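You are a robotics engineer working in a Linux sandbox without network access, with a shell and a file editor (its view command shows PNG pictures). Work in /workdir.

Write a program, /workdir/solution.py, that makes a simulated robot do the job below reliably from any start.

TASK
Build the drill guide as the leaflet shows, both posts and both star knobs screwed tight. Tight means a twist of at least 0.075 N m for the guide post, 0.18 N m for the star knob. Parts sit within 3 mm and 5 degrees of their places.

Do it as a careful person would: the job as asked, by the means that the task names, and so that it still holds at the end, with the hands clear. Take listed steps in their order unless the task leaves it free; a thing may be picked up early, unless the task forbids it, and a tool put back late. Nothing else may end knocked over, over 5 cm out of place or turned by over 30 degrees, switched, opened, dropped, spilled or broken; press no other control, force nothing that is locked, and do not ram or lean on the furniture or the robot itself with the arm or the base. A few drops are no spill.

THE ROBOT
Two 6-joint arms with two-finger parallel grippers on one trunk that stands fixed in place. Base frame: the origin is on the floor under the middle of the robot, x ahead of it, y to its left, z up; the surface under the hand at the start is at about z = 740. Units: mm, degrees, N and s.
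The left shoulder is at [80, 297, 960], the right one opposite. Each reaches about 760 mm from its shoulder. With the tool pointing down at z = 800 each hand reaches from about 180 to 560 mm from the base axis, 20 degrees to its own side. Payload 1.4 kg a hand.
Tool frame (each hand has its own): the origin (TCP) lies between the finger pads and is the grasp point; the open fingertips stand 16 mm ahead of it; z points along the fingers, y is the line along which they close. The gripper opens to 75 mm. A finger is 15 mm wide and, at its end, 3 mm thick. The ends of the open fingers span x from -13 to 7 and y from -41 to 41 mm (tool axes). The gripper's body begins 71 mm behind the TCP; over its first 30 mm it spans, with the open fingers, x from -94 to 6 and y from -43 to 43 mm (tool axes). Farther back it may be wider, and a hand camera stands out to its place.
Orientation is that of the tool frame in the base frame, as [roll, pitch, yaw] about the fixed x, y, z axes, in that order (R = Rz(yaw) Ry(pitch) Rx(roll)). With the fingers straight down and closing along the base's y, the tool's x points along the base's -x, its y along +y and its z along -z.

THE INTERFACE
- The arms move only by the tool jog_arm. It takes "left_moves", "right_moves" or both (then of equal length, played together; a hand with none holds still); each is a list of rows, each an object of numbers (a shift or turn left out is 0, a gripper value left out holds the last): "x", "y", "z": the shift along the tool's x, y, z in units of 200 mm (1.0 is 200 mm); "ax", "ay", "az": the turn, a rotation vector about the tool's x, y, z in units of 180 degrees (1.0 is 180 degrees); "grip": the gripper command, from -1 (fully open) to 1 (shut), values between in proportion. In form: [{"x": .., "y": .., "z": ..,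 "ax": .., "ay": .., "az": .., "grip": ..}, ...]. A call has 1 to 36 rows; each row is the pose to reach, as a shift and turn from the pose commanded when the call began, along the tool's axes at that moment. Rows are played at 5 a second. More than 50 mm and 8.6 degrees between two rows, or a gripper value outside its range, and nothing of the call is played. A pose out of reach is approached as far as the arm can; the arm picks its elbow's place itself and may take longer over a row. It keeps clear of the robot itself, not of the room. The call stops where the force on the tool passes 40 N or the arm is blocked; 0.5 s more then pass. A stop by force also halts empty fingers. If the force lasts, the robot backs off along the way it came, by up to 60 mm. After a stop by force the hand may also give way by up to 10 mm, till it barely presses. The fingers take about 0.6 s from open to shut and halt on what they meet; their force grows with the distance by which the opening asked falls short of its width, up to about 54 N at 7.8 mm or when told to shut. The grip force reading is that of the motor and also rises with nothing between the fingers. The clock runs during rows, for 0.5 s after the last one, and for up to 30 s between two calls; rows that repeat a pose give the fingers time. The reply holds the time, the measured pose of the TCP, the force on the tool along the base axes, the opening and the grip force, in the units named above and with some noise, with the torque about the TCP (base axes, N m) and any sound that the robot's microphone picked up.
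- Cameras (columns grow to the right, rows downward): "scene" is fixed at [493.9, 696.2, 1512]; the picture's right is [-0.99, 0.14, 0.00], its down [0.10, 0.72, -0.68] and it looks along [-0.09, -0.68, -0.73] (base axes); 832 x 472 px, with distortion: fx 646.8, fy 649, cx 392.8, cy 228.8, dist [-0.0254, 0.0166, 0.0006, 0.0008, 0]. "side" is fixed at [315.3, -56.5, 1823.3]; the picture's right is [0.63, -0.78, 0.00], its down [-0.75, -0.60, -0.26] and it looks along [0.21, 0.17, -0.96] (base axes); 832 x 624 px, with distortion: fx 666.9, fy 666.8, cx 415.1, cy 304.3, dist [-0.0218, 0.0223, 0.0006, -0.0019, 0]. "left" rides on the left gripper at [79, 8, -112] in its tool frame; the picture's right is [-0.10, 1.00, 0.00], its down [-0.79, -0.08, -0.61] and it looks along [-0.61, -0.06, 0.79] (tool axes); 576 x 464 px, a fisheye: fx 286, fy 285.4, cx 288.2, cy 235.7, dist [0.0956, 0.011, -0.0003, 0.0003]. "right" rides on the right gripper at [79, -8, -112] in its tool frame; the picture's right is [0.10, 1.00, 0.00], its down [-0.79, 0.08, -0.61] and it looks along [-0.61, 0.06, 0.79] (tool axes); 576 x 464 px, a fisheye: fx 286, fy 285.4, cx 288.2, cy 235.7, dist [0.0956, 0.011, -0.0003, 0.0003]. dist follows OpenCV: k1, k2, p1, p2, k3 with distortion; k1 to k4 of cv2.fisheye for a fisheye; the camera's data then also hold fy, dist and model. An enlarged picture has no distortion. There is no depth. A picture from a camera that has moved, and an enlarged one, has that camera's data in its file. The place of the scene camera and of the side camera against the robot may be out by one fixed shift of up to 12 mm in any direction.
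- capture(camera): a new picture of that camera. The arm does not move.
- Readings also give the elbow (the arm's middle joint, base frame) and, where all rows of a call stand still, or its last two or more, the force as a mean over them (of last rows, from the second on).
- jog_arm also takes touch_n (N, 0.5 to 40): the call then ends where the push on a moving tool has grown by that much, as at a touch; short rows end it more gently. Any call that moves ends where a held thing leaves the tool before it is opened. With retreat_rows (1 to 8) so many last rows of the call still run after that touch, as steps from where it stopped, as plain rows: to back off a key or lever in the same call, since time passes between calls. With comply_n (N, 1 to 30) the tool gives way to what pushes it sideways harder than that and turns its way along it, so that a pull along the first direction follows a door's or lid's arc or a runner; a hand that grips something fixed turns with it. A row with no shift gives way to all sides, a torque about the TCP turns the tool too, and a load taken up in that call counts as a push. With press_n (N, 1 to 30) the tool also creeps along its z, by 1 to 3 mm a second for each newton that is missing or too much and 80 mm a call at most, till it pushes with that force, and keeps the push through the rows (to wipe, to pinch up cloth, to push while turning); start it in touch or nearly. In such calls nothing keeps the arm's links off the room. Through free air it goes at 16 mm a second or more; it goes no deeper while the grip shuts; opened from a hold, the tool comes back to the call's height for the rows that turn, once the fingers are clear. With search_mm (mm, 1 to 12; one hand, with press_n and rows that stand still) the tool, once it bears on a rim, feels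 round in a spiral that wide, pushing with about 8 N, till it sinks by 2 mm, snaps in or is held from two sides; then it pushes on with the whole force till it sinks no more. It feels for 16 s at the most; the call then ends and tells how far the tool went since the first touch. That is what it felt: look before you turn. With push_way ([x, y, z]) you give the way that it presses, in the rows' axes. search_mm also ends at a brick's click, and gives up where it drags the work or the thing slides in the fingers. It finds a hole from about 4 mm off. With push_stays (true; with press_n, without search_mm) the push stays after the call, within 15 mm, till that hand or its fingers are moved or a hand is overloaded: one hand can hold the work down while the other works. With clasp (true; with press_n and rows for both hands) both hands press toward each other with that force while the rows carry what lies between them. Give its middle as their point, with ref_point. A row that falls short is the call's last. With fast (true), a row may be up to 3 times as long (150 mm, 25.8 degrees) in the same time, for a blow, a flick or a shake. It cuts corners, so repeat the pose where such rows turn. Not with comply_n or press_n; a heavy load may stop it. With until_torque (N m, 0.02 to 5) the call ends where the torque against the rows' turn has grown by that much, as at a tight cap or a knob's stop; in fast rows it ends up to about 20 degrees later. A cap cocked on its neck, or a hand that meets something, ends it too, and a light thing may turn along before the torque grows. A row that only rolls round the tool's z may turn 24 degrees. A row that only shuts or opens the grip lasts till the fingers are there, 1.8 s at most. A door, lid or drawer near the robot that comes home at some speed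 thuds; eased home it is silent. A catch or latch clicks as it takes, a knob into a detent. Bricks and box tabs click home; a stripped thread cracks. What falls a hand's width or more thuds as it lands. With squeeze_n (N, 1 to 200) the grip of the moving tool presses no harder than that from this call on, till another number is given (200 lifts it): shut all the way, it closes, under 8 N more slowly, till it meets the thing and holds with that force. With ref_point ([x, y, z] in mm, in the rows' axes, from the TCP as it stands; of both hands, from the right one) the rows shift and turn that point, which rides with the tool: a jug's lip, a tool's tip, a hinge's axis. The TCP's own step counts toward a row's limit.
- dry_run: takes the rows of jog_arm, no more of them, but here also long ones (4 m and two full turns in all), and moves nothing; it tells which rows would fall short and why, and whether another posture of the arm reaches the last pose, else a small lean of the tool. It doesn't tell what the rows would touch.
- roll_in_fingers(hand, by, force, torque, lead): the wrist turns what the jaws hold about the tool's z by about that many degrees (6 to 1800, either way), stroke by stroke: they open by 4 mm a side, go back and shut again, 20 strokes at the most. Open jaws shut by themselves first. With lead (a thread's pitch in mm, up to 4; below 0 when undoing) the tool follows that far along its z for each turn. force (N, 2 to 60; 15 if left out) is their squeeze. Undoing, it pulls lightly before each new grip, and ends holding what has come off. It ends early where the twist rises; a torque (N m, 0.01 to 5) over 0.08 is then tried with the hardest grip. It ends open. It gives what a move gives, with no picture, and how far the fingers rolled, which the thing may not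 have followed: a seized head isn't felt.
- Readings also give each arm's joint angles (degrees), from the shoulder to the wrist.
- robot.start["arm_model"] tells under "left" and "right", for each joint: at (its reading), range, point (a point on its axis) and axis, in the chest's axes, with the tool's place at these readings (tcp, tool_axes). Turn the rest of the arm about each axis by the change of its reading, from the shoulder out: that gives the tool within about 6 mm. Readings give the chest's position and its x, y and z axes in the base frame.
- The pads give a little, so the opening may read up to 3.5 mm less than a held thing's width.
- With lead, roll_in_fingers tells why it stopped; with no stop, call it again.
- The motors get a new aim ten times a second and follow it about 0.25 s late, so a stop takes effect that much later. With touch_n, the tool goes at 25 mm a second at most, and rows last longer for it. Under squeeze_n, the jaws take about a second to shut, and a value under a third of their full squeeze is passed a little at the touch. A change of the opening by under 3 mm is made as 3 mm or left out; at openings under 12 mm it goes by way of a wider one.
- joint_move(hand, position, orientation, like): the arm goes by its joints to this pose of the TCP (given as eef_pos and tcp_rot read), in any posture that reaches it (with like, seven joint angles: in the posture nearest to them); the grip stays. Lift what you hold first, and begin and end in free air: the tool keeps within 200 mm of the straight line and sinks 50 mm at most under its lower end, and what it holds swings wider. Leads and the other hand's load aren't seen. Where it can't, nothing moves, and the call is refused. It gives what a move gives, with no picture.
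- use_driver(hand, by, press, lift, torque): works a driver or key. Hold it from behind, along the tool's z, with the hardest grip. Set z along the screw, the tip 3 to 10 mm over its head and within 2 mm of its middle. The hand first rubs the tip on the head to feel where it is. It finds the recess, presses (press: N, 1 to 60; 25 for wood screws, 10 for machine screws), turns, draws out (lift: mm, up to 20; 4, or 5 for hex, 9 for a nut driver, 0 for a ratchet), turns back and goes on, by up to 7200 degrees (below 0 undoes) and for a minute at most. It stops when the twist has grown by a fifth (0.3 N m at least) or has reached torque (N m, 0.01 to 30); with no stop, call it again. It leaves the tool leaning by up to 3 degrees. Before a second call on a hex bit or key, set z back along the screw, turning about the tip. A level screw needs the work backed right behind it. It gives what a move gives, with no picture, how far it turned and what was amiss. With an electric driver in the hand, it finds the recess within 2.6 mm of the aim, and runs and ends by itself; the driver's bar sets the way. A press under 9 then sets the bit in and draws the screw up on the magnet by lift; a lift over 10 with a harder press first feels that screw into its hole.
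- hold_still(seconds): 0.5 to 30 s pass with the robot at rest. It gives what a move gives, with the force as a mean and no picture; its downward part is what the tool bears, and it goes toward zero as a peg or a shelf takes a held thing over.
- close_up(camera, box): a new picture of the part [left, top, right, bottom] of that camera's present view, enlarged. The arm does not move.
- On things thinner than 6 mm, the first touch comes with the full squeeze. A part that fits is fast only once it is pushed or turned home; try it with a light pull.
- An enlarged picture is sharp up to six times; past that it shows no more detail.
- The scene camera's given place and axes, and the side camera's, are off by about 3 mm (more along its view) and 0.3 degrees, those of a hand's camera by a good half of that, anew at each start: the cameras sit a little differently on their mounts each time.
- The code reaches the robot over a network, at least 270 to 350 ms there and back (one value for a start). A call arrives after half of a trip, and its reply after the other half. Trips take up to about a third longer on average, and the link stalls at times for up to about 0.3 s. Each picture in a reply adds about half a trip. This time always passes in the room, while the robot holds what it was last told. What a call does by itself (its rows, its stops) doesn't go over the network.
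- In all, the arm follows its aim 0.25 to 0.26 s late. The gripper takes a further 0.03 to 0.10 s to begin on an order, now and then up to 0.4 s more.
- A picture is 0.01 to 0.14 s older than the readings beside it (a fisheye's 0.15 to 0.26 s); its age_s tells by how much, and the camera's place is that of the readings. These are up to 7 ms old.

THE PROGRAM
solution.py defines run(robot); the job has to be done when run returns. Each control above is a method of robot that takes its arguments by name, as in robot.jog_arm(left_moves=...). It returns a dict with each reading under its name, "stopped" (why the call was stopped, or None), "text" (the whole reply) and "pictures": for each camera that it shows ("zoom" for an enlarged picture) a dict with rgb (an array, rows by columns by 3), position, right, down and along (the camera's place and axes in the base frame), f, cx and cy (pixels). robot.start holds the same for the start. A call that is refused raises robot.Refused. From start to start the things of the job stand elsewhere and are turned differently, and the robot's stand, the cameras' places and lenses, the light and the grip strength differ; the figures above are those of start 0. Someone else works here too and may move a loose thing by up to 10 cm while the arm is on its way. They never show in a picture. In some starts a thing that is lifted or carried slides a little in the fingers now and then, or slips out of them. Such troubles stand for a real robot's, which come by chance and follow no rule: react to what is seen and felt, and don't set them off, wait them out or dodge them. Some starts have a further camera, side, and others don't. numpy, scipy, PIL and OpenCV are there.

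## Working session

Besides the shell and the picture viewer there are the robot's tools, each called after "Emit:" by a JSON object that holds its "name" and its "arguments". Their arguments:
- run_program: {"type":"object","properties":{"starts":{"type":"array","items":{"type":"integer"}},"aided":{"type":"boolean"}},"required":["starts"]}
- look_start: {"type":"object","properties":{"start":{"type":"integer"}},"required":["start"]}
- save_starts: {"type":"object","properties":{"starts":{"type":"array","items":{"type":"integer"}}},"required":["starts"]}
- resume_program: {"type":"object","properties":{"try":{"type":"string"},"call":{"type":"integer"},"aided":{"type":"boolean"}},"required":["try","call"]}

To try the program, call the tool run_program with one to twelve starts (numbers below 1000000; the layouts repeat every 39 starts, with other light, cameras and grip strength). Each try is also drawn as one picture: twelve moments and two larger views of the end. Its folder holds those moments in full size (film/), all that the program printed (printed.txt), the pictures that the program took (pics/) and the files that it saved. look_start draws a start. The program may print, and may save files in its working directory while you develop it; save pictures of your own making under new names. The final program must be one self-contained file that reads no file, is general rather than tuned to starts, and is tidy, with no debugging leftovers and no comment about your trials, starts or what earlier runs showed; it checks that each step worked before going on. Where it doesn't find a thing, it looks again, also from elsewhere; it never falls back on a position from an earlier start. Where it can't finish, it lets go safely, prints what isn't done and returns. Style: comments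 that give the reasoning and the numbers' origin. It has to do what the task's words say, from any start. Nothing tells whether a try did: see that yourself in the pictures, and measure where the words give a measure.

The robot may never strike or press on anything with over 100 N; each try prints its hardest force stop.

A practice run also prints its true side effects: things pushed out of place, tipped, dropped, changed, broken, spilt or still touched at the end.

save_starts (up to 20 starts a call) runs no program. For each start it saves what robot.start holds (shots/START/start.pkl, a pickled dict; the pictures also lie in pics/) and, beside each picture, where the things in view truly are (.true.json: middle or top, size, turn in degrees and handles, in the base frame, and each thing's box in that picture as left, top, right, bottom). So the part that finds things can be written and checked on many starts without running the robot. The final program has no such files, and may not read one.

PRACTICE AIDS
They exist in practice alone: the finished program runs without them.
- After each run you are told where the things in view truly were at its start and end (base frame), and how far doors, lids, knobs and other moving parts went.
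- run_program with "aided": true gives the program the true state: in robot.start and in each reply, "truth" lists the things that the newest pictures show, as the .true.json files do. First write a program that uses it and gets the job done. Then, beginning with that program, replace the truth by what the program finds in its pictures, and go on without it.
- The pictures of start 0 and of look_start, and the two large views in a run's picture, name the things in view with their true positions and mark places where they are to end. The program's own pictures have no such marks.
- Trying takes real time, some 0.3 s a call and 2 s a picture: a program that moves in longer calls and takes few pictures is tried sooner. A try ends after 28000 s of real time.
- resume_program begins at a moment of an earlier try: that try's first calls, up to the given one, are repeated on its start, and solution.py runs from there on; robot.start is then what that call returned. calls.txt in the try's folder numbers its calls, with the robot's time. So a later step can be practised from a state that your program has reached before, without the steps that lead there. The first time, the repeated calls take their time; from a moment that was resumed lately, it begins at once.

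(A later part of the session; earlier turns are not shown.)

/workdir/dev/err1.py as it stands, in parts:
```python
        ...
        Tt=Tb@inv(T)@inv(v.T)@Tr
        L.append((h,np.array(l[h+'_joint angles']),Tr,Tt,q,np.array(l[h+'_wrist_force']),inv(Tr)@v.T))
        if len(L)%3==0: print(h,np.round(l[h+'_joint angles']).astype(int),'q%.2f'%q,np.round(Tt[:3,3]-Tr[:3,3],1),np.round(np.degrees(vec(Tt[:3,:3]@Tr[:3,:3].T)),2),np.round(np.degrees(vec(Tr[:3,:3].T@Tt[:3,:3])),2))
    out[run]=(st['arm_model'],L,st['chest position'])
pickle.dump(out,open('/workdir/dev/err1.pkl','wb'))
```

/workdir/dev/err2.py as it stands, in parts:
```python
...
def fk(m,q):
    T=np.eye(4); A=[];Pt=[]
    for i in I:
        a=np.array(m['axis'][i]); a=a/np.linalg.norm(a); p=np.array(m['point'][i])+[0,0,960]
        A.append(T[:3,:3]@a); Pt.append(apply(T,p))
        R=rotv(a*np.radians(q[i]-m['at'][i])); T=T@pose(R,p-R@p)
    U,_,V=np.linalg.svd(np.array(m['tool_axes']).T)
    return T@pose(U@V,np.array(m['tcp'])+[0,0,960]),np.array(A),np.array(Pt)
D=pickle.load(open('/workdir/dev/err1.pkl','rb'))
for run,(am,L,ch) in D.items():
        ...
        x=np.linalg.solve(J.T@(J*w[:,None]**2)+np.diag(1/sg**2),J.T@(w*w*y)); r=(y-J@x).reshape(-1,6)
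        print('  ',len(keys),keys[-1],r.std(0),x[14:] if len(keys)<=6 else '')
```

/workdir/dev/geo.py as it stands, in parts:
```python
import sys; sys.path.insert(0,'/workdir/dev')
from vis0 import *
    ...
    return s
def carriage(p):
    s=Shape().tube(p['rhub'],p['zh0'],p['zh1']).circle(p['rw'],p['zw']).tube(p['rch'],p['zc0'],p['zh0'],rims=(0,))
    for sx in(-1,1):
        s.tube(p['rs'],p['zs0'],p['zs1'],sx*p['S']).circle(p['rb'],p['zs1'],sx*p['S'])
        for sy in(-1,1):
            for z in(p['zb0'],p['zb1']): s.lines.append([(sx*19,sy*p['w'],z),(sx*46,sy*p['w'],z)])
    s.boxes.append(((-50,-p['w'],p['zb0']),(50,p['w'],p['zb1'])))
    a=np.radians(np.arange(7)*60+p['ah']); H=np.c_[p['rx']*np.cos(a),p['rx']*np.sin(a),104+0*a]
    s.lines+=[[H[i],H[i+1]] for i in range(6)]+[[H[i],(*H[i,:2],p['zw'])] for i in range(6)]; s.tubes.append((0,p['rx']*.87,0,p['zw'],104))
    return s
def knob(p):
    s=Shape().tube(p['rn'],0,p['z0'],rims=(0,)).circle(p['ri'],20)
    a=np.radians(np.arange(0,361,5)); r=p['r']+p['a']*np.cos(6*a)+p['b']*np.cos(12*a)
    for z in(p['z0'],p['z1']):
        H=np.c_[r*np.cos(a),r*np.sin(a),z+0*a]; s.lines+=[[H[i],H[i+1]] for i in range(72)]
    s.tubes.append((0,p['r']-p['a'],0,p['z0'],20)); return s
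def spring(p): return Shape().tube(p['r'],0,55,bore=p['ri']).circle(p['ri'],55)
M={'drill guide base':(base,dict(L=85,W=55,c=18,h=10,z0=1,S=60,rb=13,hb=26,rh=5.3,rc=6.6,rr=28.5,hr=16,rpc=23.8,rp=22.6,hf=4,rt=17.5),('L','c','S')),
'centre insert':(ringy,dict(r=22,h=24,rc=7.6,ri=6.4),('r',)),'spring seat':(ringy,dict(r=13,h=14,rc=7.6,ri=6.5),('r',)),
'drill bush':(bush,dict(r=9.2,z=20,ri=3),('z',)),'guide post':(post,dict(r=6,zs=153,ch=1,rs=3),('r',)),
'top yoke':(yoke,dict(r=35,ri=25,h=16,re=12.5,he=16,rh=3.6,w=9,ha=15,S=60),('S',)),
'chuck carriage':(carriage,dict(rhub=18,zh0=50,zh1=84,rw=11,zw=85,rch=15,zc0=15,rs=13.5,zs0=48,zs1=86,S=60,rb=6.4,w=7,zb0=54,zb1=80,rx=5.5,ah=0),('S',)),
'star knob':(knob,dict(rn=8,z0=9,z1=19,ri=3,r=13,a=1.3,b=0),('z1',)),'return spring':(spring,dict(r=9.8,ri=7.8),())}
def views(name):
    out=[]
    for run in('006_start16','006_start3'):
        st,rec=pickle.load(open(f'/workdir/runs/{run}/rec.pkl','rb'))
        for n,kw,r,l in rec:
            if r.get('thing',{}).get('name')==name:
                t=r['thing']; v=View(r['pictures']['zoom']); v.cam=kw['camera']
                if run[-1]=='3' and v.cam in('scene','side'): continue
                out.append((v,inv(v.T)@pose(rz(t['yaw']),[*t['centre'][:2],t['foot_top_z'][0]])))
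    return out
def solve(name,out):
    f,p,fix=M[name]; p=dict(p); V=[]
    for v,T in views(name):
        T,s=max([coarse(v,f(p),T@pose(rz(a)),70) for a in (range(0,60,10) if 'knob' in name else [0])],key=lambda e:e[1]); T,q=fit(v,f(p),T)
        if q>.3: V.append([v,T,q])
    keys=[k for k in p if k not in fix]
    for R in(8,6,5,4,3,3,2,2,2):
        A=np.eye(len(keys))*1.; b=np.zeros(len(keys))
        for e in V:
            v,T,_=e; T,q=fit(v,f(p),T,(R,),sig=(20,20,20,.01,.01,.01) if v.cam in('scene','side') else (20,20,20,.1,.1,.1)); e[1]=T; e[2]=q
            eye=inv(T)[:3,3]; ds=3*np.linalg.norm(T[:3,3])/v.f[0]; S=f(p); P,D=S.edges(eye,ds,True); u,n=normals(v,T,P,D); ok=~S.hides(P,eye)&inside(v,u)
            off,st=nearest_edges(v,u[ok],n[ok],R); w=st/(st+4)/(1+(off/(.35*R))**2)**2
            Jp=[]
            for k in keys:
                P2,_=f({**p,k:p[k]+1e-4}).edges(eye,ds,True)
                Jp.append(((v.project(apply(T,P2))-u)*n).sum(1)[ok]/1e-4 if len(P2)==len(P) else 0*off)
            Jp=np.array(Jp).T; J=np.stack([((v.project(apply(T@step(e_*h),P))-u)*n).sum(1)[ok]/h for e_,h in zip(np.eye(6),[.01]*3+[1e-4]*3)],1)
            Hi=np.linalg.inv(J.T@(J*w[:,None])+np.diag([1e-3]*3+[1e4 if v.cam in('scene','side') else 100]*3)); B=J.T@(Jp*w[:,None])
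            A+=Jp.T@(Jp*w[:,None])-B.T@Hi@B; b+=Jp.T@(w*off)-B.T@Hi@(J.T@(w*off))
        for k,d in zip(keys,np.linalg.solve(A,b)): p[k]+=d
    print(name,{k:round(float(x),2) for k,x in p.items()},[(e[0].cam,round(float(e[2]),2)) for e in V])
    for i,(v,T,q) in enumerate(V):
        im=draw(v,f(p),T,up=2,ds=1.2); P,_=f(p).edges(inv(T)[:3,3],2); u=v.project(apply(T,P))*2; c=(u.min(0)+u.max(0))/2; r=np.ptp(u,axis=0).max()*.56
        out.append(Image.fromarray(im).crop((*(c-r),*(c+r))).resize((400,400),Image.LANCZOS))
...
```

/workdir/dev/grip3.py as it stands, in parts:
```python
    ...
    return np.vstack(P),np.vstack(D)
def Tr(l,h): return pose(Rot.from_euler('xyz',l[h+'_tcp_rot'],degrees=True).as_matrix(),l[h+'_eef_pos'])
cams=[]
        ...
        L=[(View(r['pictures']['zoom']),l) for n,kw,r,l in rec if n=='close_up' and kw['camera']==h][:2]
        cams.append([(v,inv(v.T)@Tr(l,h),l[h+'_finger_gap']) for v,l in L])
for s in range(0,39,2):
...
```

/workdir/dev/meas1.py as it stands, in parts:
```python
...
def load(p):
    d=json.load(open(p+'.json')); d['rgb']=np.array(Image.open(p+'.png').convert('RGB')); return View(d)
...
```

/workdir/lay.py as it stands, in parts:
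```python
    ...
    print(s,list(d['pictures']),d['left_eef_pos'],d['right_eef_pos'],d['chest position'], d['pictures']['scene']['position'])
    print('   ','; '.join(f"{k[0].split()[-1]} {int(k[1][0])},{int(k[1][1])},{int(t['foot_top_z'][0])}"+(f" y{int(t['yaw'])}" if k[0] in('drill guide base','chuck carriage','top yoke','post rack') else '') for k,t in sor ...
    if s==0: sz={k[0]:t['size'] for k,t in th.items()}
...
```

View /workdir/pics/m.png

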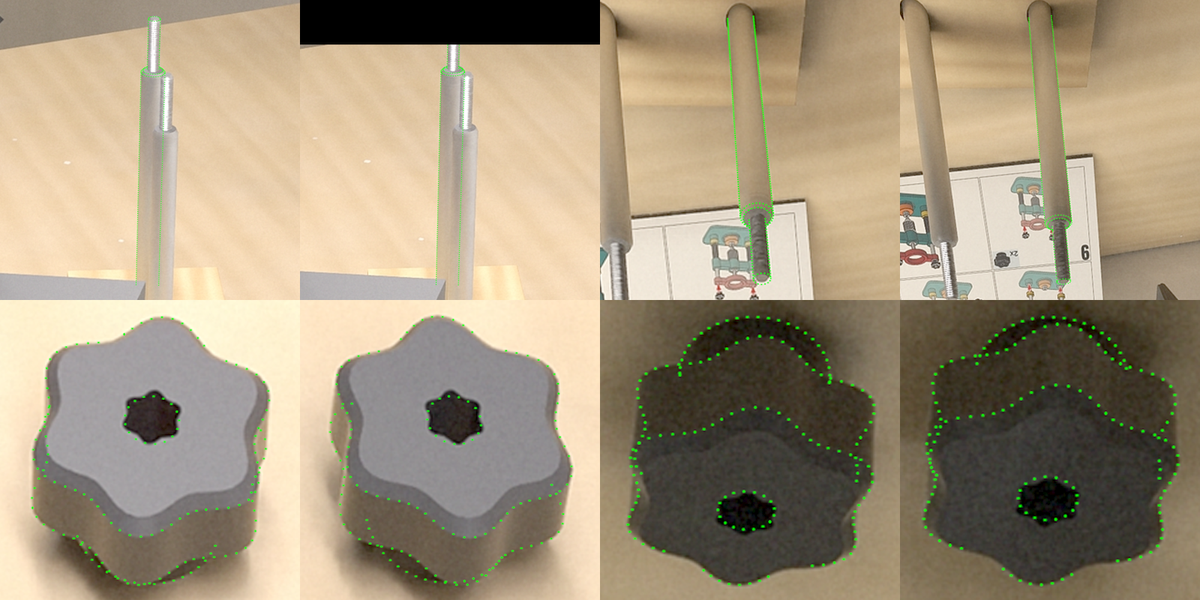

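```bash
cd /workdir; python3 - <<'EOF'
s=open('/workdir/dev/geo.py').read()
s=s.replace("for z in(p['z0'],p['z1']):\n        H=np.c_[r*np.cos(a),r*np.sin(a),z+0*a]","for z,k in((p['z0'],1),(p['z1'],1),(20,p['k'])):\n        H=np.c_[k*r*np.cos(a),k*r*np.sin(a),z+0*a]")
s=s.replace("z0=9,z1=19,ri=3,r=13,a=1.3,b=0),('z1',)","z0=9,z1=18.6,ri=3,r=13.3,a=1.3,b=0,k=.91),('b',)").replace("np.diag([1e-3]*3+","np.diag([.1 if v.cam in('scene','side') else 1e-3]*3+").replace("sig=(20,20,20,.01,.01,.01)","sig=(3,3,3,.01,.01,.01)")
open('/workdir/dev/geo.py','w').write(s)
EOF
python3 dev/geo.py knob
mkdir -p src; cat > src/a_geometry.py <<'EOF'
import cv2
import numpy as np
from scipy.spatial import ConvexHull
from scipy.spatial.transform import Rotation

cv2.setNumThreads(1)

TABLE = 740.0       # height of the table top, from the task
UP = np.array([0.0, 0.0, 1.0])
DEG = np.pi / 180


# ---------------------------------------------------------------------------------------------
# Rigid poses: 4 x 4 matrices, in mm
# ---------------------------------------------------------------------------------------------

def pose(R=None, p=(0, 0, 0)):
    T = np.eye(4)
    if R is not None:
        T[:3, :3] = R
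    T[:3, 3] = p
    return T


def shift(x=0.0, y=0.0, z=0.0):
    return pose(None, (x, y, z))


def inv(T):
    return pose(T[:3, :3].T, -T[:3, :3].T @ T[:3, 3])


def apply(T, points):
    return np.asarray(points, float) @ T[:3, :3].T + T[:3, 3]


def rot(vector):
    return cv2.Rodrigues(np.array(vector, float))[0]


def rotvec(R):
    return Rotation.from_matrix(R[:3, :3]).as_rotvec()


def spun(degrees):
    return pose(rot(UP * degrees * DEG))


def step(six):
    """The pose made of a shift and a rotation vector."""
    return pose(rot(six[3:]), six[:3])


def difference(A, B):
    """Shift and rotation vector, in world axes, that take pose A to pose B."""
    return np.r_[B[:3, 3] - A[:3, 3], rotvec(B[:3, :3] @ A[:3, :3].T)]


def moved(T, six):
    """The inverse of difference()."""
    return pose(rot(six[3:]) @ T[:3, :3], T[:3, 3] + six[:3])


def adjoint(T):
    """Carries a small motion (shift, turn) from the frame T to the frame that T is given in."""
    A = np.zeros((6, 6))
    A[:3, :3] = A[3:, 3:] = T[:3, :3]
    A[:3, 3:] = np.cross(T[:3, 3], T[:3, :3].T).T
    return A


def norm(v):
    return np.linalg.norm(v, axis=-1)


def unit(v):
    return v / (norm(v)[..., None] + 1e-12)


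def heading(v):
    return np.arctan2(v[1], v[0]) / DEG


def lean(T):
    """Degrees between the frame's z and the vertical."""
    return np.arccos(np.clip(T[2, 2], -1, 1)) / DEG


def upright(T):
    """The same frame, stood straight about its origin."""
    axis = np.cross(T[:3, 2], UP)
    return pose(rot(unit(axis) * lean(T) * DEG) @ T[:3, :3], T[:3, 3])


def tool_pose(point, azimuth, tilt):
    """Fingers closing level, tilted from straight down towards the azimuth (degrees)."""
    return shift(*point) @ spun(azimuth) @ pose(rot([0, (180 - tilt) * DEG, 0]))


# ---------------------------------------------------------------------------------------------
# Shapes: edges to match in pictures, and solids that hide things or stand in the way
# ---------------------------------------------------------------------------------------------

class Shape:
    """Made of upright tubes and convex hulls. Each edge has a trust: the rims that touch the
    table merge with their own shadow and show 1 to 2 mm too wide, so they count little."""

    def __init__(self, colour=None, period=0):
        self.colour = colour
        self.period = period    # degrees after which it looks the same again; 0 for round things
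        self.curves, self.walls, self.tubes, self.hulls = [], [], [], []
        self.skin = np.zeros((0, 3))

    def curve(self, points, trust=1.0):
        points = np.array(points, float)
        run = np.r_[0, np.cumsum(norm(np.diff(points, axis=0)))]
        self.curves.append((points, run, trust))
        return self

    def circle(self, r, z, x=0.0, trust=1.0):
        a = np.linspace(0, 2 * np.pi, 73)
        return self.curve(np.c_[x + r * np.cos(a), r * np.sin(a), z + 0 * a], trust)

    def tube(self, r, z0, z1, x=0.0, bore=0.0, outline=True):
        self.tubes.append((x, r, bore, z0, z1))
        if outline:
            self.walls.append((x, r, z0, z1))
        a = np.linspace(0, 2 * np.pi, max(8, int(r)), endpoint=False)
        for z in np.linspace(z0, z1, 2 + int((z1 - z0) / 7)):
            self.skin = np.r_[self.skin, np.c_[x + r * np.cos(a), r * np.sin(a), z + 0 * a]]
        return self

    def hull(self, corners, spacing=7.0):
        corners = np.array(corners, float)
        hull = ConvexHull(corners)
        self.hulls.append(np.unique(hull.equations.round(6), axis=0))
        points = [corners]
        for a, b, c in corners[hull.simplices]:
            n = 1 + int(max(norm(b - a), norm(c - a), norm(c - b)) / spacing)
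            points.append([a + (b - a) * i / n + (c - a) * j / n
                           for i in range(n + 1) for j in range(n + 1 - i)])
        points = np.vstack(points)
        first = np.unique(np.round(points / spacing), axis=0, return_index=True)[1]
        self.skin = np.r_[self.skin, corners, points[first]]
        return self

    def box(self, xs, ys, zs, spacing=7.0):
        return self.hull([(x, y, z) for x in xs for y in ys for z in zs], spacing)

    def edges(self, eye, spacing):
        """Points on the edges that an eye sees, with the edge's direction and trust at each."""
        curves = list(self.curves)
        for x, r, z0, z1 in self.walls:
            far = np.hypot(eye[0] - x, eye[1])
            if far > 1.05 * r:
                for a in np.arctan2(eye[1], eye[0] - x) + np.array([-1, 1]) * np.arccos(r / far):
                    ends = np.array([(x + r * np.cos(a), r * np.sin(a), z) for z in (z0, z1)])
                    curves.append((ends, np.array([0, z1 - z0]), 1.0))
        found = []
        for points, run, trust in curves:
            n = max(2, int(run[-1] / spacing))
            at = (np.arange(n) + 0.5) * run[-1] / n
            i = np.searchsorted(run, at) - 1
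            way = unit(points[i + 1] - points[i])
            found.append(np.c_[points[i] + way * (at - run[i])[:, None], way, np.full(n, trust)])
        found = np.vstack(found)
        found = found[~self.hides(found[:, :3], eye, -0.15)]
        return found[:, :3], found[:, 3:6], found[:, 6]

    def hides(self, points, eye, grow):
        """Which points the solids, grown by that much, hide from the eye."""
        far = norm(eye - points)
        way = unit(eye - points) + 1e-9
        flat = way[:, 0] ** 2 + way[:, 1] ** 2
        hidden = np.zeros(len(points), bool)

        def through_disc(x, r):
            mid = ((x - points[:, 0]) * way[:, 0] - points[:, 1] * way[:, 1]) / flat
            outside = ((points[:, 0] - x) ** 2 + points[:, 1] ** 2 - r * r) / flat
            half = np.sqrt(np.maximum(mid * mid - outside, 0))
            return mid - half, mid + half

        for x, r, bore, z0, z1 in self.tubes:
            low, high = ((z - points[:, 2]) / way[:, 2] for z in (z0 - grow, z1 + grow))
            a, b = through_disc(x, r + grow)
            a = np.maximum(np.maximum(np.minimum(low, high), a), 0)
            b = np.minimum(np.minimum(np.maximum(low, high), b), far)
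            length = b - a
            if bore > max(grow, 0):
                c, d = through_disc(x, bore - grow)
                length -= np.maximum(np.minimum(b, d) - np.maximum(a, c), 0)
            hidden |= length > 0.05
        for planes in self.hulls:
            rate = way @ planes[:, :3].T + 1e-12
            at = (grow - points @ planes[:, :3].T - planes[:, 3]) / rate
            enter = np.where(rate < 0, at, 0).max(1).clip(0)
            hidden |= np.minimum(np.where(rate > 0, at, np.inf).min(1), far) - enter > 0.05
        return hidden

    def distance(self, points):
        """The least distance of the points from the solids; below zero inside."""
        least = np.inf
        for x, r, bore, z0, z1 in self.tubes:
            out = np.hypot(points[:, 0] - x, points[:, 1])
            out = np.maximum(out - r, bore - out if bore else -r)
            up = np.maximum(points[:, 2] - z1, z0 - points[:, 2])
            both = np.where((out > 0) & (up > 0), np.hypot(out, up), np.maximum(out, up))
            least = min(least, both.min())
        for planes in self.hulls:
            least = min(least, (points @ planes[:, :3].T + planes[:, 3]).max(1).min())
        return least


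# The parts' measures below were taken from enlarged pictures. Each origin is the middle of the
# part's underside, and x runs along the line of the two posts.
POST_X = 60.0       # from the middle of the base to each post
BOSS_TOP = 26.0
POCKET_FLOOR = 5.0
POST_LENGTH = 181.0
POST_FOOT = 12.0    # the threaded end that goes into the boss
POST_SHOULDER = 153.2


def base_shape():
    s = Shape("teal", 180)
    for z, trust in ((9.6, 1.0), (0.0, 0.05)):
        for k in (-1, 1):
            s.curve([(85 * k, -37, z), (85 * k, 37, z)], trust)
            s.curve([(-67, 54.9 * k, z), (67, 54.9 * k, z)], trust)
    s.hull([(x * i, y * j, z) for x, y in ((84.8, 38), (79, 49), (68, 54.7))
            for i in (-1, 1) for j in (-1, 1) for z in (0, 9.5)], 12)
    for x in (-POST_X, POST_X):
        s.tube(12.95, 10, BOSS_TOP, x, bore=6.5).circle(12.95, BOSS_TOP - 0.2, x)
        s.circle(12.95, 10, x, 0.2).circle(6.5, BOSS_TOP, x).circle(5.3, BOSS_TOP - 1.2, x)
    s.tube(28.85, 10, 16, bore=23.9).circle(28.85, 15.8).circle(28.85, 10, 0, 0.2)
    return s.circle(23.9, 16).circle(22.45, 14.6)


def ring_shape(colour, r, height, mouth, bore):
    s = Shape(colour).tube(r, 0, height, bore=mouth)
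    s.circle(r - 0.15, height - 0.15).circle(r - 0.15, 0.15, trust=0.05)
    return s.circle(mouth, height).circle(bore, height - mouth + bore)


def bush_shape():
    s = Shape("steel").tube(9.4, 20, 32).tube(6, 0, 20)
    return s.circle(9.2, 31.8).circle(9.4, 20, trust=0.3).circle(3.4, 32).circle(5.7, 0.3)


def post_shape():
    s = Shape("steel").tube(6, POST_FOOT, POST_SHOULDER - 1).tube(4.9, 0.5, POST_FOOT)
    s.tube(2.95, POST_SHOULDER, POST_LENGTH - 0.5).circle(2.7, POST_LENGTH - 0.3)
    s.circle(6, POST_SHOULDER - 1).circle(5, POST_SHOULDER)
    return s.circle(6, POST_FOOT).circle(4.6, 0.3)


def spring_shape():
    s = Shape("steel").tube(9.7, 0, 55, bore=7.5)
    return s.circle(9.7, 54.5).circle(7.5, 54.5).circle(9.7, 0.5, trust=0.05)


def carriage_shape():
    s = Shape("teal", 180).box((-50, 50), (-8.7, 8.7), (56.8, 80.7))
    s.tube(17.85, 52.5, 84.7).circle(17.85, 84.7).circle(17.85, 52.5)
    for k in (-1, 1):
        x = k * POST_X
        s.tube(13.35, 49, 85.2, x, bore=6.45)
        s.circle(13.35, 85.2, x).circle(6.45, 85.2, x).circle(13.35, 49, x, 0.05)
        for y in (-8.7, 8.7):
            for z in (56.8, 80.7):
                s.curve([(19 * k, y, z), (46 * k, y, z)])
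    s.coloured = s.skin
    s.tube(14.6, 16, 52.5).tube(6, 0, 16, outline=False)
    s.tube(11, 84.7, 87, outline=False).circle(11, 87)
    # The hexagonal drive shank: 10 mm across its flats, with two corners on the x axis.
    a = np.arange(7) * 60 * DEG
    top = np.c_[5.75 * np.cos(a), 5.75 * np.sin(a), 104 + 0 * a]
    for corner in top[:6]:
        s.curve([corner, corner - 17 * UP], 0.3)
    return s.curve(top, 0.3).hull(np.r_[top[:6], top[:6] - 17 * UP])


def yoke_shape():
    s = Shape("red", 180).tube(35.85, 0, 16, bore=25.9)
    s.circle(35.85, 15.8).circle(25.9, 15.8)
    s.circle(35.85, 0.2, trust=0.05).circle(25.9, 0.2, trust=0.05)
    for k in (-1, 1):
        x = k * POST_X
        s.tube(12.45, 0, 16, x, bore=3.45).box((32 * k, 52 * k), (-9.3, 9.3), (0, 15.4))
        s.circle(12.45, 15.8, x).circle(3.45, 15.8, x).circle(12.45, 0.2, x, 0.05)
        for y in (-9.3, 9.3):
            s.curve([(36 * k, y, 15.4), (50 * k, y, 15.4)])
            s.curve([(36 * k, y, 0.2), (50 * k, y, 0.2)], 0.05)
    return s


def knob_shape():
    s = Shape("black", 60).tube(8.7, 0, 9.5).circle(8.7, 0.2, trust=0.05).circle(3.2, 20)
    a = np.arange(0, 361, 5) * DEG
    r = 13.3 + 1.3 * np.cos(6 * a)
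    for z, scale in ((9.5, 1.0), (18.6, 1.0), (20.0, 0.91)):
        s.curve(np.c_[scale * r * np.cos(a), scale * r * np.sin(a), z + 0 * a])
    s.tube(12.0, 9.5, 19.8, outline=False)
    return s.hull([(13.4 * np.cos(b), 13.4 * np.sin(b), z) for b in a[:-1:12] for z in (9.5, 18.6)])


def rack_shape():
    """The wooden block with the posts and the bush in it."""
    s = Shape("wood", 360).box((-95, 95), (-40, 40), (0, 34), 12)
    for z, trust in ((34, 1.0), (0, 0.05)):
        s.curve([(-95, -40, z), (95, -40, z), (95, 40, z), (-95, 40, z), (-95, -40, z)], trust)
    return s


def rest_shape():
    """The wooden stand under the carriage; only in the way, never looked for."""
    s = Shape().box((-80, 80), (-32, 32), (0, 8), 12)
    return s.box((-76, -44), (-21, 21), (8, 62), 12).box((44, 76), (-21, 21), (8, 62), 12)


def finger_shape(side):
    """One finger, in the tool frame, with its pad at y = 0."""
    def mirrored(points):
        return np.array(points, float) * [1, side, 1]

    s = Shape()
    s.hull(mirrored([(6, 0, 16), (6, 2.6, 16), (-6.6, 0, 15), (-6.6, 2.6, 15),
                     (6, 1, -11.5), (6, 7.7, -11.5), (-29, 0.6, -11.5), (-29, 7.7, -11.5)]), 3.5)
    s.hull(mirrored([(6, 1, -11.5), (6, 7.7, -11.5), (-29, 0.6, -11.5), (-29, 7.7, -11.5),
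                     (-62, 2, -47), (-62, 22, -47), (6, 2, -47), (6, 22, -47)]))
    s.hull(mirrored([(-62, 2, -47), (-62, 22, -47), (6, 2, -47), (6, 22, -47)]
                    + [(x, y, z) for x in (6, -102) for y in (3, 28) for z in (-60, -76)]))
    # Its outline against the table, as the hand's own camera sees it.
    for ends in ([(3.2, 0, 15.6), (-5.5, -0.1, 14.7)], [(-9.4, 0, 11.4), (-29.3, 0.6, -12.1)],
                 [(6, 3, 14.1), (5.9, 7.15, -8.8)], [(5.9, 8.65, -14), (6.1, 17.55, -35.8)],
                 [(5.3, 0.95, 16), (5.7, 1.7, 16.1)]):
        s.curve(mirrored(ends))
    return s


def gripper_shape():
    """The gripper's body and motor, and its camera on a stick."""
    s = Shape().box((-100, 9), (-46, 46), (-100, -71)).tube(30, -200, -100, -44)
    s.box((-98, -70), (-20, 20), (-122, -100)).box((-14, 75), (-14, 14), (-138, -124))
    return s.box((72, 104), (-22, 22), (-148, -113))


SHAPES = {
    "base": base_shape(), "insert": ring_shape("orange", 22, 24, 7.8, 6.4), "bush": bush_shape(),
    "post": post_shape(), "seat": ring_shape("yellow", 13, 14, 7.7, 6.7), "spring": spring_shape(),
    "carriage": carriage_shape(), "yoke": yoke_shape(), "knob": knob_shape(),
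    "rack": rack_shape(), "rest": rest_shape(), "gripper": gripper_shape(),
    "finger+": finger_shape(1), "finger-": finger_shape(-1),
    # The last but one motor, in the frame of the last joint's housing.
    "wrist": Shape().box((-148, -70), (-32, 32), (-230, -148), 10),
}
EOF
cat > src/b_vision.py <<'EOF'


# ---------------------------------------------------------------------------------------------
# Pictures
# ---------------------------------------------------------------------------------------------

class Lens:
    """Turns points in a camera's frame into pixels and back."""

    def __init__(self, picture):
        self.height, self.width = picture["rgb"].shape[:2]
        self.f = np.array([picture["f"], picture.get("fy", picture["f"])])
        self.centre = np.array([picture["cx"], picture["cy"]])
        self.fisheye = picture.get("model") == "fisheye"
        self.k = picture.get("dist")

    def stretch(self, angle):
        return np.polyval(np.r_[self.k[::-1], 1], angle * angle)

    def project(self, points):
        if self.fisheye:
            out = np.hypot(points[:, 0], points[:, 1]) + 1e-9
            angle = np.arctan2(out, points[:, 2])
            flat = points[:, :2] * (angle * self.stretch(angle) / out)[:, None]
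        else:
            flat = points[:, :2] / np.maximum(points[:, 2:], 1e-3)
        return flat * self.f + self.centre

    def rays(self, pixels):
        flat = (np.array(pixels, float) - self.centre) / self.f
        if not self.fisheye:
            return unit(np.c_[flat, np.ones(len(flat))])
        angle = out = norm(flat) + 1e-9
        for _ in range(12):
            angle = out / self.stretch(angle)
        return np.c_[flat * (np.sin(angle) / out)[:, None], np.cos(angle)]

    def within(self, pixels, border=4):
        return ((pixels > border) & (pixels < [self.width - border, self.height - border])).all(1)


def camera_pose(picture):
    u, _, v = np.linalg.svd(np.array([picture["right"], picture["down"], picture["along"]]).T)
    return pose(u @ v, picture["position"])


class View(Lens):
    """A picture from a hand's camera, prepared for finding edges and colours in it."""

    WAYS = 12   # edge directions told apart

    def __init__(self, picture, arm):
        super().__init__(picture)
        self.arm = arm
        self.rgb = picture["rgb"]
        self.image = cv2.GaussianBlur(self.rgb.astype(np.float32), (0, 0), 0.7)
        # The logarithm gives an edge in the gripper's shadow the same strength as one in light.
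        self.log = np.log(cv2.GaussianBlur(self.image, (0, 0), 1.0) + 12)
        self.slopes = [cv2.Sobel(self.log, -1, *order) / 8 for order in ((1, 0), (0, 1))]
        self.maps = {}

    def edge_map(self, way):
        """From 0 to 1: how clearly an edge with this normal passes each pixel."""
        if way not in self.maps:
            c, s = np.cos(way * np.pi / self.WAYS), np.sin(way * np.pi / self.WAYS)
            gx, gy = self.slopes
            across, along = gx * c + gy * s, gy * c - gx * s
            clear = (np.sqrt(np.einsum("ijk,ijk->ij", across, across))
                     - np.sqrt(np.einsum("ijk,ijk->ij", along, along))).clip(0).astype(np.float32)
            self.maps[way] = cv2.GaussianBlur(clear / (clear + 0.04), (0, 0), 1.5)
        return self.maps[way]

    def match(self, pixels, normals, reach):
        """The mean edge strength under an outline, for every shift of it up to reach pixels."""
        total = np.zeros((2 * reach + 1, 2 * reach + 1), np.float32)
        ways = np.round(np.arctan2(normals[:, 1], normals[:, 0]) / np.pi * self.WAYS).astype(int)
        for (x, y), way in zip(np.round(pixels).astype(int) - reach, ways % self.WAYS):
            patch = self.edge_map(way)[max(y, 0):max(y + 2 * reach + 1, 0),
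                                       max(x, 0):max(x + 2 * reach + 1, 0)]
            top, left = max(-y, 0), max(-x, 0)
            total[top:top + patch.shape[0], left:left + patch.shape[1]] += patch
        return total / len(pixels)

    def nearest_edges(self, pixels, normals, reach):
        """For each point, the offset along its normal to the likeliest edge, and its clarity."""
        steps = np.arange(-reach - 2, reach + 3)
        sideways = normals[:, ::-1] * [-1, 1]
        profiles = []
        for aside in (-1.5, 0, 1.5):
            grid = (pixels + aside * sideways)[:, None] + steps[:, None] * normals[:, None]
            profiles.append(cv2.remap(self.image, grid.astype(np.float32), None, cv2.INTER_LINEAR,
                                      borderMode=cv2.BORDER_REPLICATE))
        mean = sum(profiles) / 3
        slope = norm(mean[:, 2:] - mean[:, :-2]) / 2
        before, here, after = slope[:, :-2], slope[:, 1:-1], slope[:, 2:]
        curve = np.minimum(before - 2 * here + after, -1e-6)
        offset = steps[2:-2] + np.clip(0.5 * (before - after) / curve, -0.5, 0.5)
        # An edge that crosses the profile at a slant belongs to something else.
        slant = norm(profiles[2] - profiles[0])[:, 2:-2] / 3
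        strength = (here - slant).clip(0) * (here >= before) * (here > after)
        strength /= strength + 1.0 + 0.01 * norm(mean[:, 2:-2])
        best = (np.sqrt(here) * strength * np.exp(-0.5 * (offset / (0.6 * reach)) ** 2)).argmax(1)
        rows = np.arange(len(pixels))
        return offset[rows, best], strength[rows, best]


# ---------------------------------------------------------------------------------------------
# What the robot believes: one Kalman filter over the arms' errors and the places of all things
# ---------------------------------------------------------------------------------------------

class Belief:
    """The covariance of all estimates. Each owner keeps its own mean and takes corrections."""

    def __init__(self):
        self.cov = np.zeros((0, 0))
        self.rows = {}

    def reset(self, owner, sigma):
        """Gives the owner's estimate these errors, unrelated to any other."""
        if owner not in self.rows:
            self.rows[owner] = slice(len(self.cov), len(self.cov) + len(sigma))
            self.cov = np.pad(self.cov, (0, len(sigma)))
        rows = self.rows[owner]
        self.cov[rows] = self.cov[:, rows] = 0
        self.loosen(owner, sigma)

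    def loosen(self, owner, sigma):
        rows = self.rows[owner]
        self.cov[rows, rows] += np.diag(np.square(sigma))

    def correct(self, change):
        for owner, rows in self.rows.items():
            if change[rows].any():
                owner.correct(change[rows])


class Frame:
    """An uncertain pose that rides on a parent: an arm, another frame, or the room (None)."""

    def __init__(self, belief, parent, local, sigma):
        self.belief = belief
        self.put(parent, local, sigma)

    def put(self, parent, local, sigma):
        self.parent, self.local = parent, local
        self.belief.reset(self, sigma)

    def correct(self, change):
        self.local = self.local @ step(change)

    @property
    def pose(self):
        return self.local if self.parent is None else self.parent.pose @ self.local

    def sway(self):
        """How the frame moves, in its own axes, with each of the filter's unknowns."""
        if self.parent is None:
            J = np.zeros((6, len(self.belief.cov)))
        else:
            J = adjoint(inv(self.local)) @ self.parent.sway()
        J[:, self.belief.rows[self]] += np.eye(6)
        return J


def spread(across, up, tilt, yaw):
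    """The six errors of a frame, from mm and degrees."""
    return np.array([across, across, up, tilt * DEG, tilt * DEG, yaw * DEG])


class Thing(Frame):
    def __init__(self, belief, kind, parent, local, sigma):
        super().__init__(belief, parent, local, sigma)
        self.kind = kind

    @property
    def shape(self):
        return SHAPES[self.kind]


class Kinematics:
    """The arm's six joints, from the model that the robot gives."""

    JOINTS = [0, 1, 3, 4, 5, 6]     # the third of the seven readings belongs to no joint

    def __init__(self, model, chest):
        def column(name):
            return np.array(model[name], float)[self.JOINTS]

        self.axes = unit(column("axis")) @ chest[:3, :3].T
        self.points = apply(chest, column("point"))
        self.rest, self.limits = column("at") * DEG, column("range") * DEG
        u, _, v = np.linalg.svd(np.array(model["tool_axes"]).T)
        self.tool = chest @ pose(u @ v, model["tcp"])
        self.shoulder = self.points[0]

    def forward(self, q):
        """The tool's pose, and each joint's axis and a point on it."""
        R, p = np.eye(3), np.zeros(3)
        axes, points = np.empty((6, 3)), np.empty((6, 3))
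        for i in range(6):
            axes[i], points[i] = R @ self.axes[i], R @ self.points[i] + p
            R = R @ rot(self.axes[i] * (q[i] - self.rest[i]))
            p = points[i] - R @ self.points[i]
        return pose(R, p) @ self.tool, axes, points

    @staticmethod
    def jacobian(T, axes, points):
        return np.r_[np.cross(axes, T[:3, 3] - points).T, axes.T]

    def solve(self, goal, q):
        """Joint angles near q for the goal, or None; the limits are not looked at."""
        weight = np.array([1, 1, 1, 200, 200, 200])
        for _ in range(25):
            chain = self.forward(q)
            miss = difference(chain[0], goal) * weight
            if norm(miss) < 0.05:
                return q
            J = self.jacobian(*chain) * weight[:, None]
            change = np.linalg.solve(J.T @ J + 4 * np.eye(6), J.T @ miss)
            q = q + change * min(1, 0.4 / np.abs(change).max())
        return None


class Limb(Kinematics):
    """Where an arm's tool truly is. The readings come from the motors, and the tool lies some
    degrees from them. The difference is made up of these errors, which the filter learns."""

    ERRORS = np.r_[
        np.array([1.0, 1.5, 1.5, 2.5, 2.5, 2.5]) * DEG,     # the joints' zeros
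        np.full(6, 0.25) * DEG,                             # what changes from posture to posture
        np.full(6, 0.6) * DEG,                              # per radian of each joint
        np.full(4, 0.3) * DEG,                              # sag per 100 mm of the load's lever
        5, 5, 5, 0.3 * DEG, 0.3 * DEG, 0.3 * DEG,           # the arm's foot
        2, 2, 4, 0.3 * DEG, 0.3 * DEG, 0.3 * DEG]           # the tool on its flange
    LOCAL = slice(6, 12)

    def __init__(self, belief, side, start):
        chest = pose(np.array(start["chest axes"]).T, start["chest position"])
        super().__init__(start["arm_model"][side], chest)
        self.belief, self.side = belief, side
        self.errors = np.zeros(len(self.ERRORS))
        belief.reset(self, self.ERRORS)
        self.q = None
        self.take(start)
        self.lens = Lens(start["pictures"][side])
        self.mount = inv(self.read) @ camera_pose(start["pictures"][side])
        # The given place of the camera is off by about 1.5 mm, more along its view, and 0.2 degrees.
        self.camera = Frame(belief, self, self.mount, spread(1.2, 2.8, 0.2, 0.2))

    def take(self, reply):
        """Takes in the readings of a reply."""
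        turn = Rotation.from_euler("xyz", reply[self.side + "_tcp_rot"], degrees=True)
        self.read = pose(turn.as_matrix(), reply[self.side + "_eef_pos"])
        self.gap = reply[self.side + "_finger_gap"]
        self.force = np.array(reply.get(self.side + "_mean force", reply[self.side + "_wrist_force"]))
        q = np.array(reply[self.side + "_joint angles"])[self.JOINTS] * DEG
        if self.q is not None:
            # What was learnt about this posture alone fades over some 60 degrees of a joint.
            keep = np.ones(len(self.errors))
            keep[self.LOCAL] = np.exp(-np.abs(q - self.q) / (60 * DEG))
            rows = self.belief.rows[self]
            self.errors *= keep
            self.belief.cov[rows] *= keep[:, None]
            self.belief.cov[:, rows] *= keep
            self.belief.loosen(self, self.ERRORS * np.sqrt(1 - keep ** 2))
        self.q = q
        self.effect = self.effects(q)

    def effects(self, q):
        """How each error moves the tool in this posture, in the tool's axes."""
        T, axes, points = self.forward(q)
        back = np.kron(np.eye(2), T[:3, :3].T)
        joints = back @ self.jacobian(T, axes, points)
        masses = np.array([points[2], points[3], (points[3] + T[:3, 3]) / 2])
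        beyond = np.array([masses.mean(0), masses[1:].mean(0), masses[2], masses[2]])
        levers = -np.cross(axes[1:5], UP) * (beyond - points[1:5]) / 100
        usual = np.array([30, 30, 85, 50, 90, 0]) * DEG
        return np.c_[joints, joints, joints * (q - usual), joints[:, 1:5] * levers.sum(1),
                     adjoint(inv(T) @ shift(*self.shoulder)), np.eye(6)]

    def correct(self, change):
        self.errors = self.errors + change

    @property
    def pose(self):
        return self.read @ step(self.effect @ self.errors)

    def sway(self):
        J = np.zeros((6, len(self.belief.cov)))
        J[:, self.belief.rows[self]] = self.effect
        return J

    def solids(self, T=None, gap=None, roll=None):
        """The hand's shapes, each with its pose: now, or for another pose, opening and roll."""
        T = self.pose if T is None else T
        gap = self.gap if gap is None else gap
        roll = self.q[5] if roll is None else roll
        roll *= self.axes[5] @ self.tool[:3, 2] / DEG
        return [(SHAPES["finger+"], T @ shift(y=gap / 2)), (SHAPES["finger-"], T @ shift(y=-gap / 2)),
                (SHAPES["gripper"], T),
                (SHAPES["wrist"], T @ shift(x=-44) @ spun(-roll) @ shift(x=44))]


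class Fit:
    """Matches one thing's edges in one view, and corrects the filter by what it finds."""

    def __init__(self, view, thing, blockers):
        self.view, self.thing = view, thing
        self.belief, self.camera = thing.belief, view.arm.camera
        self.blockers = blockers    # gives the shapes, with their poses, that may hide the thing

    def outline(self, shape=None, offset=np.eye(4), spacing=3.0):
        """The pixels, normals and trust of the visible edges, and how each pixel moves with the thing."""
        world = self.thing.pose
        T = inv(self.camera.pose) @ world
        self.scale = self.view.f[0] / norm(apply(T, self.thing.shape.skin.mean(0)))
        eye = self.camera.pose[:3, 3]
        points, ways, trust = (shape or self.thing.shape).edges(
            apply(inv(world @ offset), eye), max(spacing / self.scale, 0.7))
        points, ways = apply(offset, points), ways @ offset[:3, :3].T
        seen = apply(T, points)[:, 2] > 20
        for other, where in self.blockers():
            seen &= ~other.hides(apply(inv(where) @ world, points), apply(inv(where), eye), 0.6)
        points, ways, trust = points[seen], ways[seen], trust[seen]
        pixels = self.view.project(apply(T, points))
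        slopes = np.stack([(self.view.project(apply(T, points + 0.01 * axis)) - pixels) / 0.01
                           for axis in np.eye(3)], 2)
        along = unit(np.einsum("nij,nj->ni", slopes, ways))
        motion = np.concatenate([slopes, np.cross(points[:, None], slopes)], 2)
        if self.thing.parent is self.view.arm or isinstance(self.thing.parent, Limb):
            trust = np.maximum(trust, (trust < 0.1) * 0.7)      # in the air it has no shadow
        return pixels, along[:, ::-1] * [1, -1], trust, motion

    def sway(self):
        """How the thing moves against the camera with each of the filter's unknowns."""
        return self.thing.sway() - adjoint(inv(self.thing.pose) @ self.camera.pose) @ self.camera.sway()

    def solve(self, J, offsets, weights, robust):
        """One step of the iterated filter, from offsets that the pixels show along the rows of J."""
        H = self.sway()
        cross = self.belief.cov @ H.T
        prior = H @ cross
        offsets = offsets + J @ H @ self.change
        fitted = H @ self.change
        for _ in range(4):
            misses = offsets - J @ fitted
            w = weights / (1 + (misses / robust) ** 2) ** 2
            A = J.T @ (J * w[:, None])
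            gain = np.linalg.inv(np.eye(6) + A @ prior)
            pull = gain @ J.T @ (w * offsets)
            fitted = prior @ pull
        self.belief.correct(cross @ pull - self.change)
        self.change, self.surprise = cross @ pull, np.sqrt(max(pull @ prior @ pull, 0))
        self.gained = cross @ gain @ A @ cross.T
        return offsets - J @ fitted

    def place(self, limit):
        """Slides the outline over the picture as far as the filter is unsure; False if out of sight."""
        pixels, normals, trust, motion = self.outline(spacing=5)
        if self.view.within(pixels).sum() < 10:
            return False
        H = self.sway()
        G = motion.mean(0) @ H
        unsure = G @ self.belief.cov @ G.T + 4 * np.eye(2)
        reach = int(min(3.5 * np.sqrt(np.linalg.eigvalsh(unsure)[1]), limit))
        grid = np.stack(np.meshgrid(*[np.arange(-reach, reach + 1)] * 2), 2) + G @ self.change
        likely = np.exp(-0.012 * np.einsum("ijk,kl,ijl->ij", grid, np.linalg.inv(unsure), grid))
        best = None
        yaw_error = np.sqrt(H[5] @ self.belief.cov @ H[5]) / DEG
        period = self.thing.shape.period
        turns = [0]
        if period and yaw_error > 4 and not self.change.any():
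            most = min(2 * yaw_error, period / 2)
            turns = np.arange(-most, most, 10 if period == 60 else 5)
        for turn in turns:
            if turn:
                pixels, normals, _, _ = self.outline(offset=spun(turn), spacing=5)
            elif len(turns) > 1:
                pixels, normals, _, _ = self.outline(spacing=5)
            if len(pixels):
                score = self.view.match(pixels, normals, reach) * likely
                if best is None or score.max() > best[0]:
                    row, column = np.unravel_index(score.argmax(), score.shape)
                    best = score.max(), turn, np.array([column, row]) - reach
        _, turn, slide = best
        if turn:
            self.thing.local = self.thing.local @ spun(turn)
            self.turned += turn
        motion = self.outline(spacing=5)[3]
        self.solve(motion.mean(0), slide, np.full(2, 1.0), np.inf)
        return True

    def run(self, limit=110):
        """Finds the thing near its believed pose and sets support: the share of its edges seen."""
        self.change = np.zeros(len(self.belief.cov))
        self.turned, self.support, self.count, self.surprise = 0, 0.0, 0, 0.0
        if not self.place(limit) or not self.place(12):
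            return self
        for reach in (7, 5, 4, 3, 3, 2, 2):
            pixels, normals, trust, motion = self.outline()
            inside = self.view.within(pixels)
            if inside.sum() < 12:
                self.support = 0.0
                return self
            normals, trust = normals[inside], trust[inside]
            offsets, clarity = self.view.nearest_edges(pixels[inside], normals, reach)
            # Neighbouring points err alike, so all of them count as 30 at the most.
            error = np.hypot(0.3, 0.12 * self.scale) * max(1, reach / 4)
            weights = trust * clarity * min(0.4, 30 / trust.sum()) / error ** 2
            near = max(0.35 * reach, 0.3 * self.scale)
            misses = self.solve(np.einsum("ni,nij->nj", normals, motion[inside]), offsets, weights, near)
            self.support = (trust * clarity / (1 + (misses / (1.5 * near)) ** 4)).sum() / trust.sum()
            self.count = trust.sum()
        return self

    def keep(self):
        cov = self.belief.cov - self.gained
        self.belief.cov = (cov + cov.T) / 2

    def undo(self):
        self.belief.correct(-self.change)
        self.thing.local = self.thing.local @ spun(-self.turned)
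EOF
cat > build.sh <<'EOF'
#!/bin/bash
cd /workdir; cat src/*.py > dev/core.py; python3 -c "import sys; sys.path.insert(0,'dev'); import core"
EOF
chmod +x build.sh; ./build.sh
cat > dev/off1.py <<'EOF'
import sys; sys.path.insert(0,'/workdir/dev')
from core import *
import pickle,time
np.set_printoptions(suppress=True,linewidth=200,precision=2)
KIND={'drill guide base':'base','centre insert':'insert','spring seat':'seat','top yoke':'yoke','chuck carriage':'carriage','star knob':'knob','return spring':'spring','guide post':'post','drill bush':'bush','post rack':'rack','carriage rest':'rest'}
out={}
for run in sys.argv[1:]:
    st,rec=pickle.load(open(f'/workdir/runs/{run}/rec.pkl','rb')); B=Belief()
    arms={h:Limb(B,h,st) for h in('left','right')}
    things=[Thing(B,KIND[t['name']],None,shift(*t['centre'][:2],t['foot_top_z'][0])@spun(t['yaw']),spread(.3,.05,.02,.3)) for t in st['truth']]
    things.sort(key=lambda t:['base','yoke','carriage','insert','seat'].index(t.kind) if t.kind in['base','yoke','carriage','insert','seat'] else 9)
    L=[]; t0=time.time(); sup={}
    for n,kw,r,l in rec:
        if n!='capture': continue
        h=kw['camera']; a=arms[h]; a.take(l); v=View(r['pictures'][h],a); a.read=camera_pose(r['pictures'][h])@inv(a.mount)
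        pre=a.pose; rows=B.rows[a]; s=np.zeros(len(a.ERRORS)); s[-6:]=[2,2,2,.01,.01,.01]; B.loosen(a,s); qs=[]
        for t in things:
            if t.kind not in('base','yoke','carriage','insert','seat'): continue
            f=Fit(v,t,lambda:a.solids()[:3]+[(o.shape,o.pose) for o in things if o is not t and o.kind!='rack']).run()
            if f.count>15: sup.setdefault(t.kind,[]).append((f.support,f.surprise))
            if f.support>.45 and f.surprise<6: f.keep(); qs.append(t.kind)
            else: f.undo()
        J=a.camera.sway(); sd=np.sqrt(np.diag(J@B.cov@J.T))*[1,1,1,57,57,57]
        Tt=a.camera.pose@inv(a.mount)
        L.append((h,np.array(l[h+'_joint angles']),a.read,Tt,1 if len(qs)>1 else 0,np.array(l[h+'_wrist_force']),a.mount))
    print(run,time.time()-t0,sd,{k:(np.percentile(np.array(x)[:,0],[10,50]),np.median(np.array(x)[:,1]).round(1)) for k,x in sup.items()})
    out[run]=(st['arm_model'],L,st['chest position'])
pickle.dump(out,open('/workdir/dev/err1.pkl','wb'))
EOF
python3 dev/off1.py 005_start3 005_start6; sed -i 's/x\[14:\] if len(keys)<=6 else/x if len(keys)<=6 else/' dev/err2.py; python3 dev/err2.py
```

```text
star knob {'rn': 8.53, 'z0': 9.0, 'z1': 18.47, 'ri': 3.24, 'r': 13.4, 'a': 1.33, 'b': 0.0, 'k': 0.89} [('scene', 0.78), ('scene', 0.73), ('side', 0.81), ('side', 0.83), ('right', 0.74), ('right', 0.79), ('right', 0.82), ('right', 0.82)]
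005_start3 6.116003036499023 [15.38 16.45 17.26  3.96  4.09  4.01] {'base': (array([0.  , 0.66]), np.float64(1.3)), 'yoke': (array([0.66, 0.79]), np.float64(1.1)), 'carriage': (array([0.  , 0.66]), np.float64(2.0)), 'insert': (array([0.5, 0.7]), np.float64(2.1)), 'seat': (array([0.  , 0.73]), np.float64(1.3))}
005_start6 5.781222105026245 [1.26 0.87 0.29 0.16 0.23 0.17] {'base': (array([0.  , 0.65]), np.float64(1.2)), 'yoke': (array([0.74, 0.8 ]), np.float64(1.4)), 'carriage': (array([0.  , 0.72]), np.float64(1.7)), 'insert': (array([0.  , 0.77]), np.float64(1.5)), 'seat': (array([0.  , 0.67]), np.float64(0.8))}
005_start3 left 17 fk-read [1.85 1.15 0.88 0.14 0.2  0.19] cam in tool [  80.18   -6.97 -112.45]
   4 trot [0.62 0.74 1.25 0.23 0.17 0.19] [-0.26  0.1  -0.55  1.71  1.05 -2.74  0.91 -3.36 -8.88 -0.64 -0.94 -5.29  0.15 -0.17]
   5 back [0.64 0.69 1.23 0.23 0.15 0.17] [-0.24  0.06 -0.62  1.83  1.07 -2.72  0.97 -3.13 -9.41 -0.86 -1.05 -5.26  0.17 -0.19 -0.05  0.03  0.01 -0.   -0.04 -0.05]
   6 grav [0.57 0.68 1.21 0.23 0.15 0.18] [-0.24 -1.41  0.53  1.98  1.09 -2.71  2.68 -4.35 -9.25 -0.48 -1.05 -2.77  0.19 -0.17 -0.03  0.01  0.01  0.02 -0.06 -0.04 -0.26  0.28 -0.33 -0.15]
   9 scale [0.45 0.47 1.06 0.21 0.11 0.12] Traceback (most recent call last):
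  File "/workdir/dev/err2.py", line 32, in <module>
    print(run,h,len(ys),'fk-read',np.abs(d0).max(0)*[1,1,1,57,57,57], 'cam in tool',C[:3,3])
                                  ~~~~~~~~~~~~~~^^^
    return umr_maximum(a, axis, None, out, keepdims, initial, where)
ValueError: zero-size array to reduction operation maximum which has no identity
```

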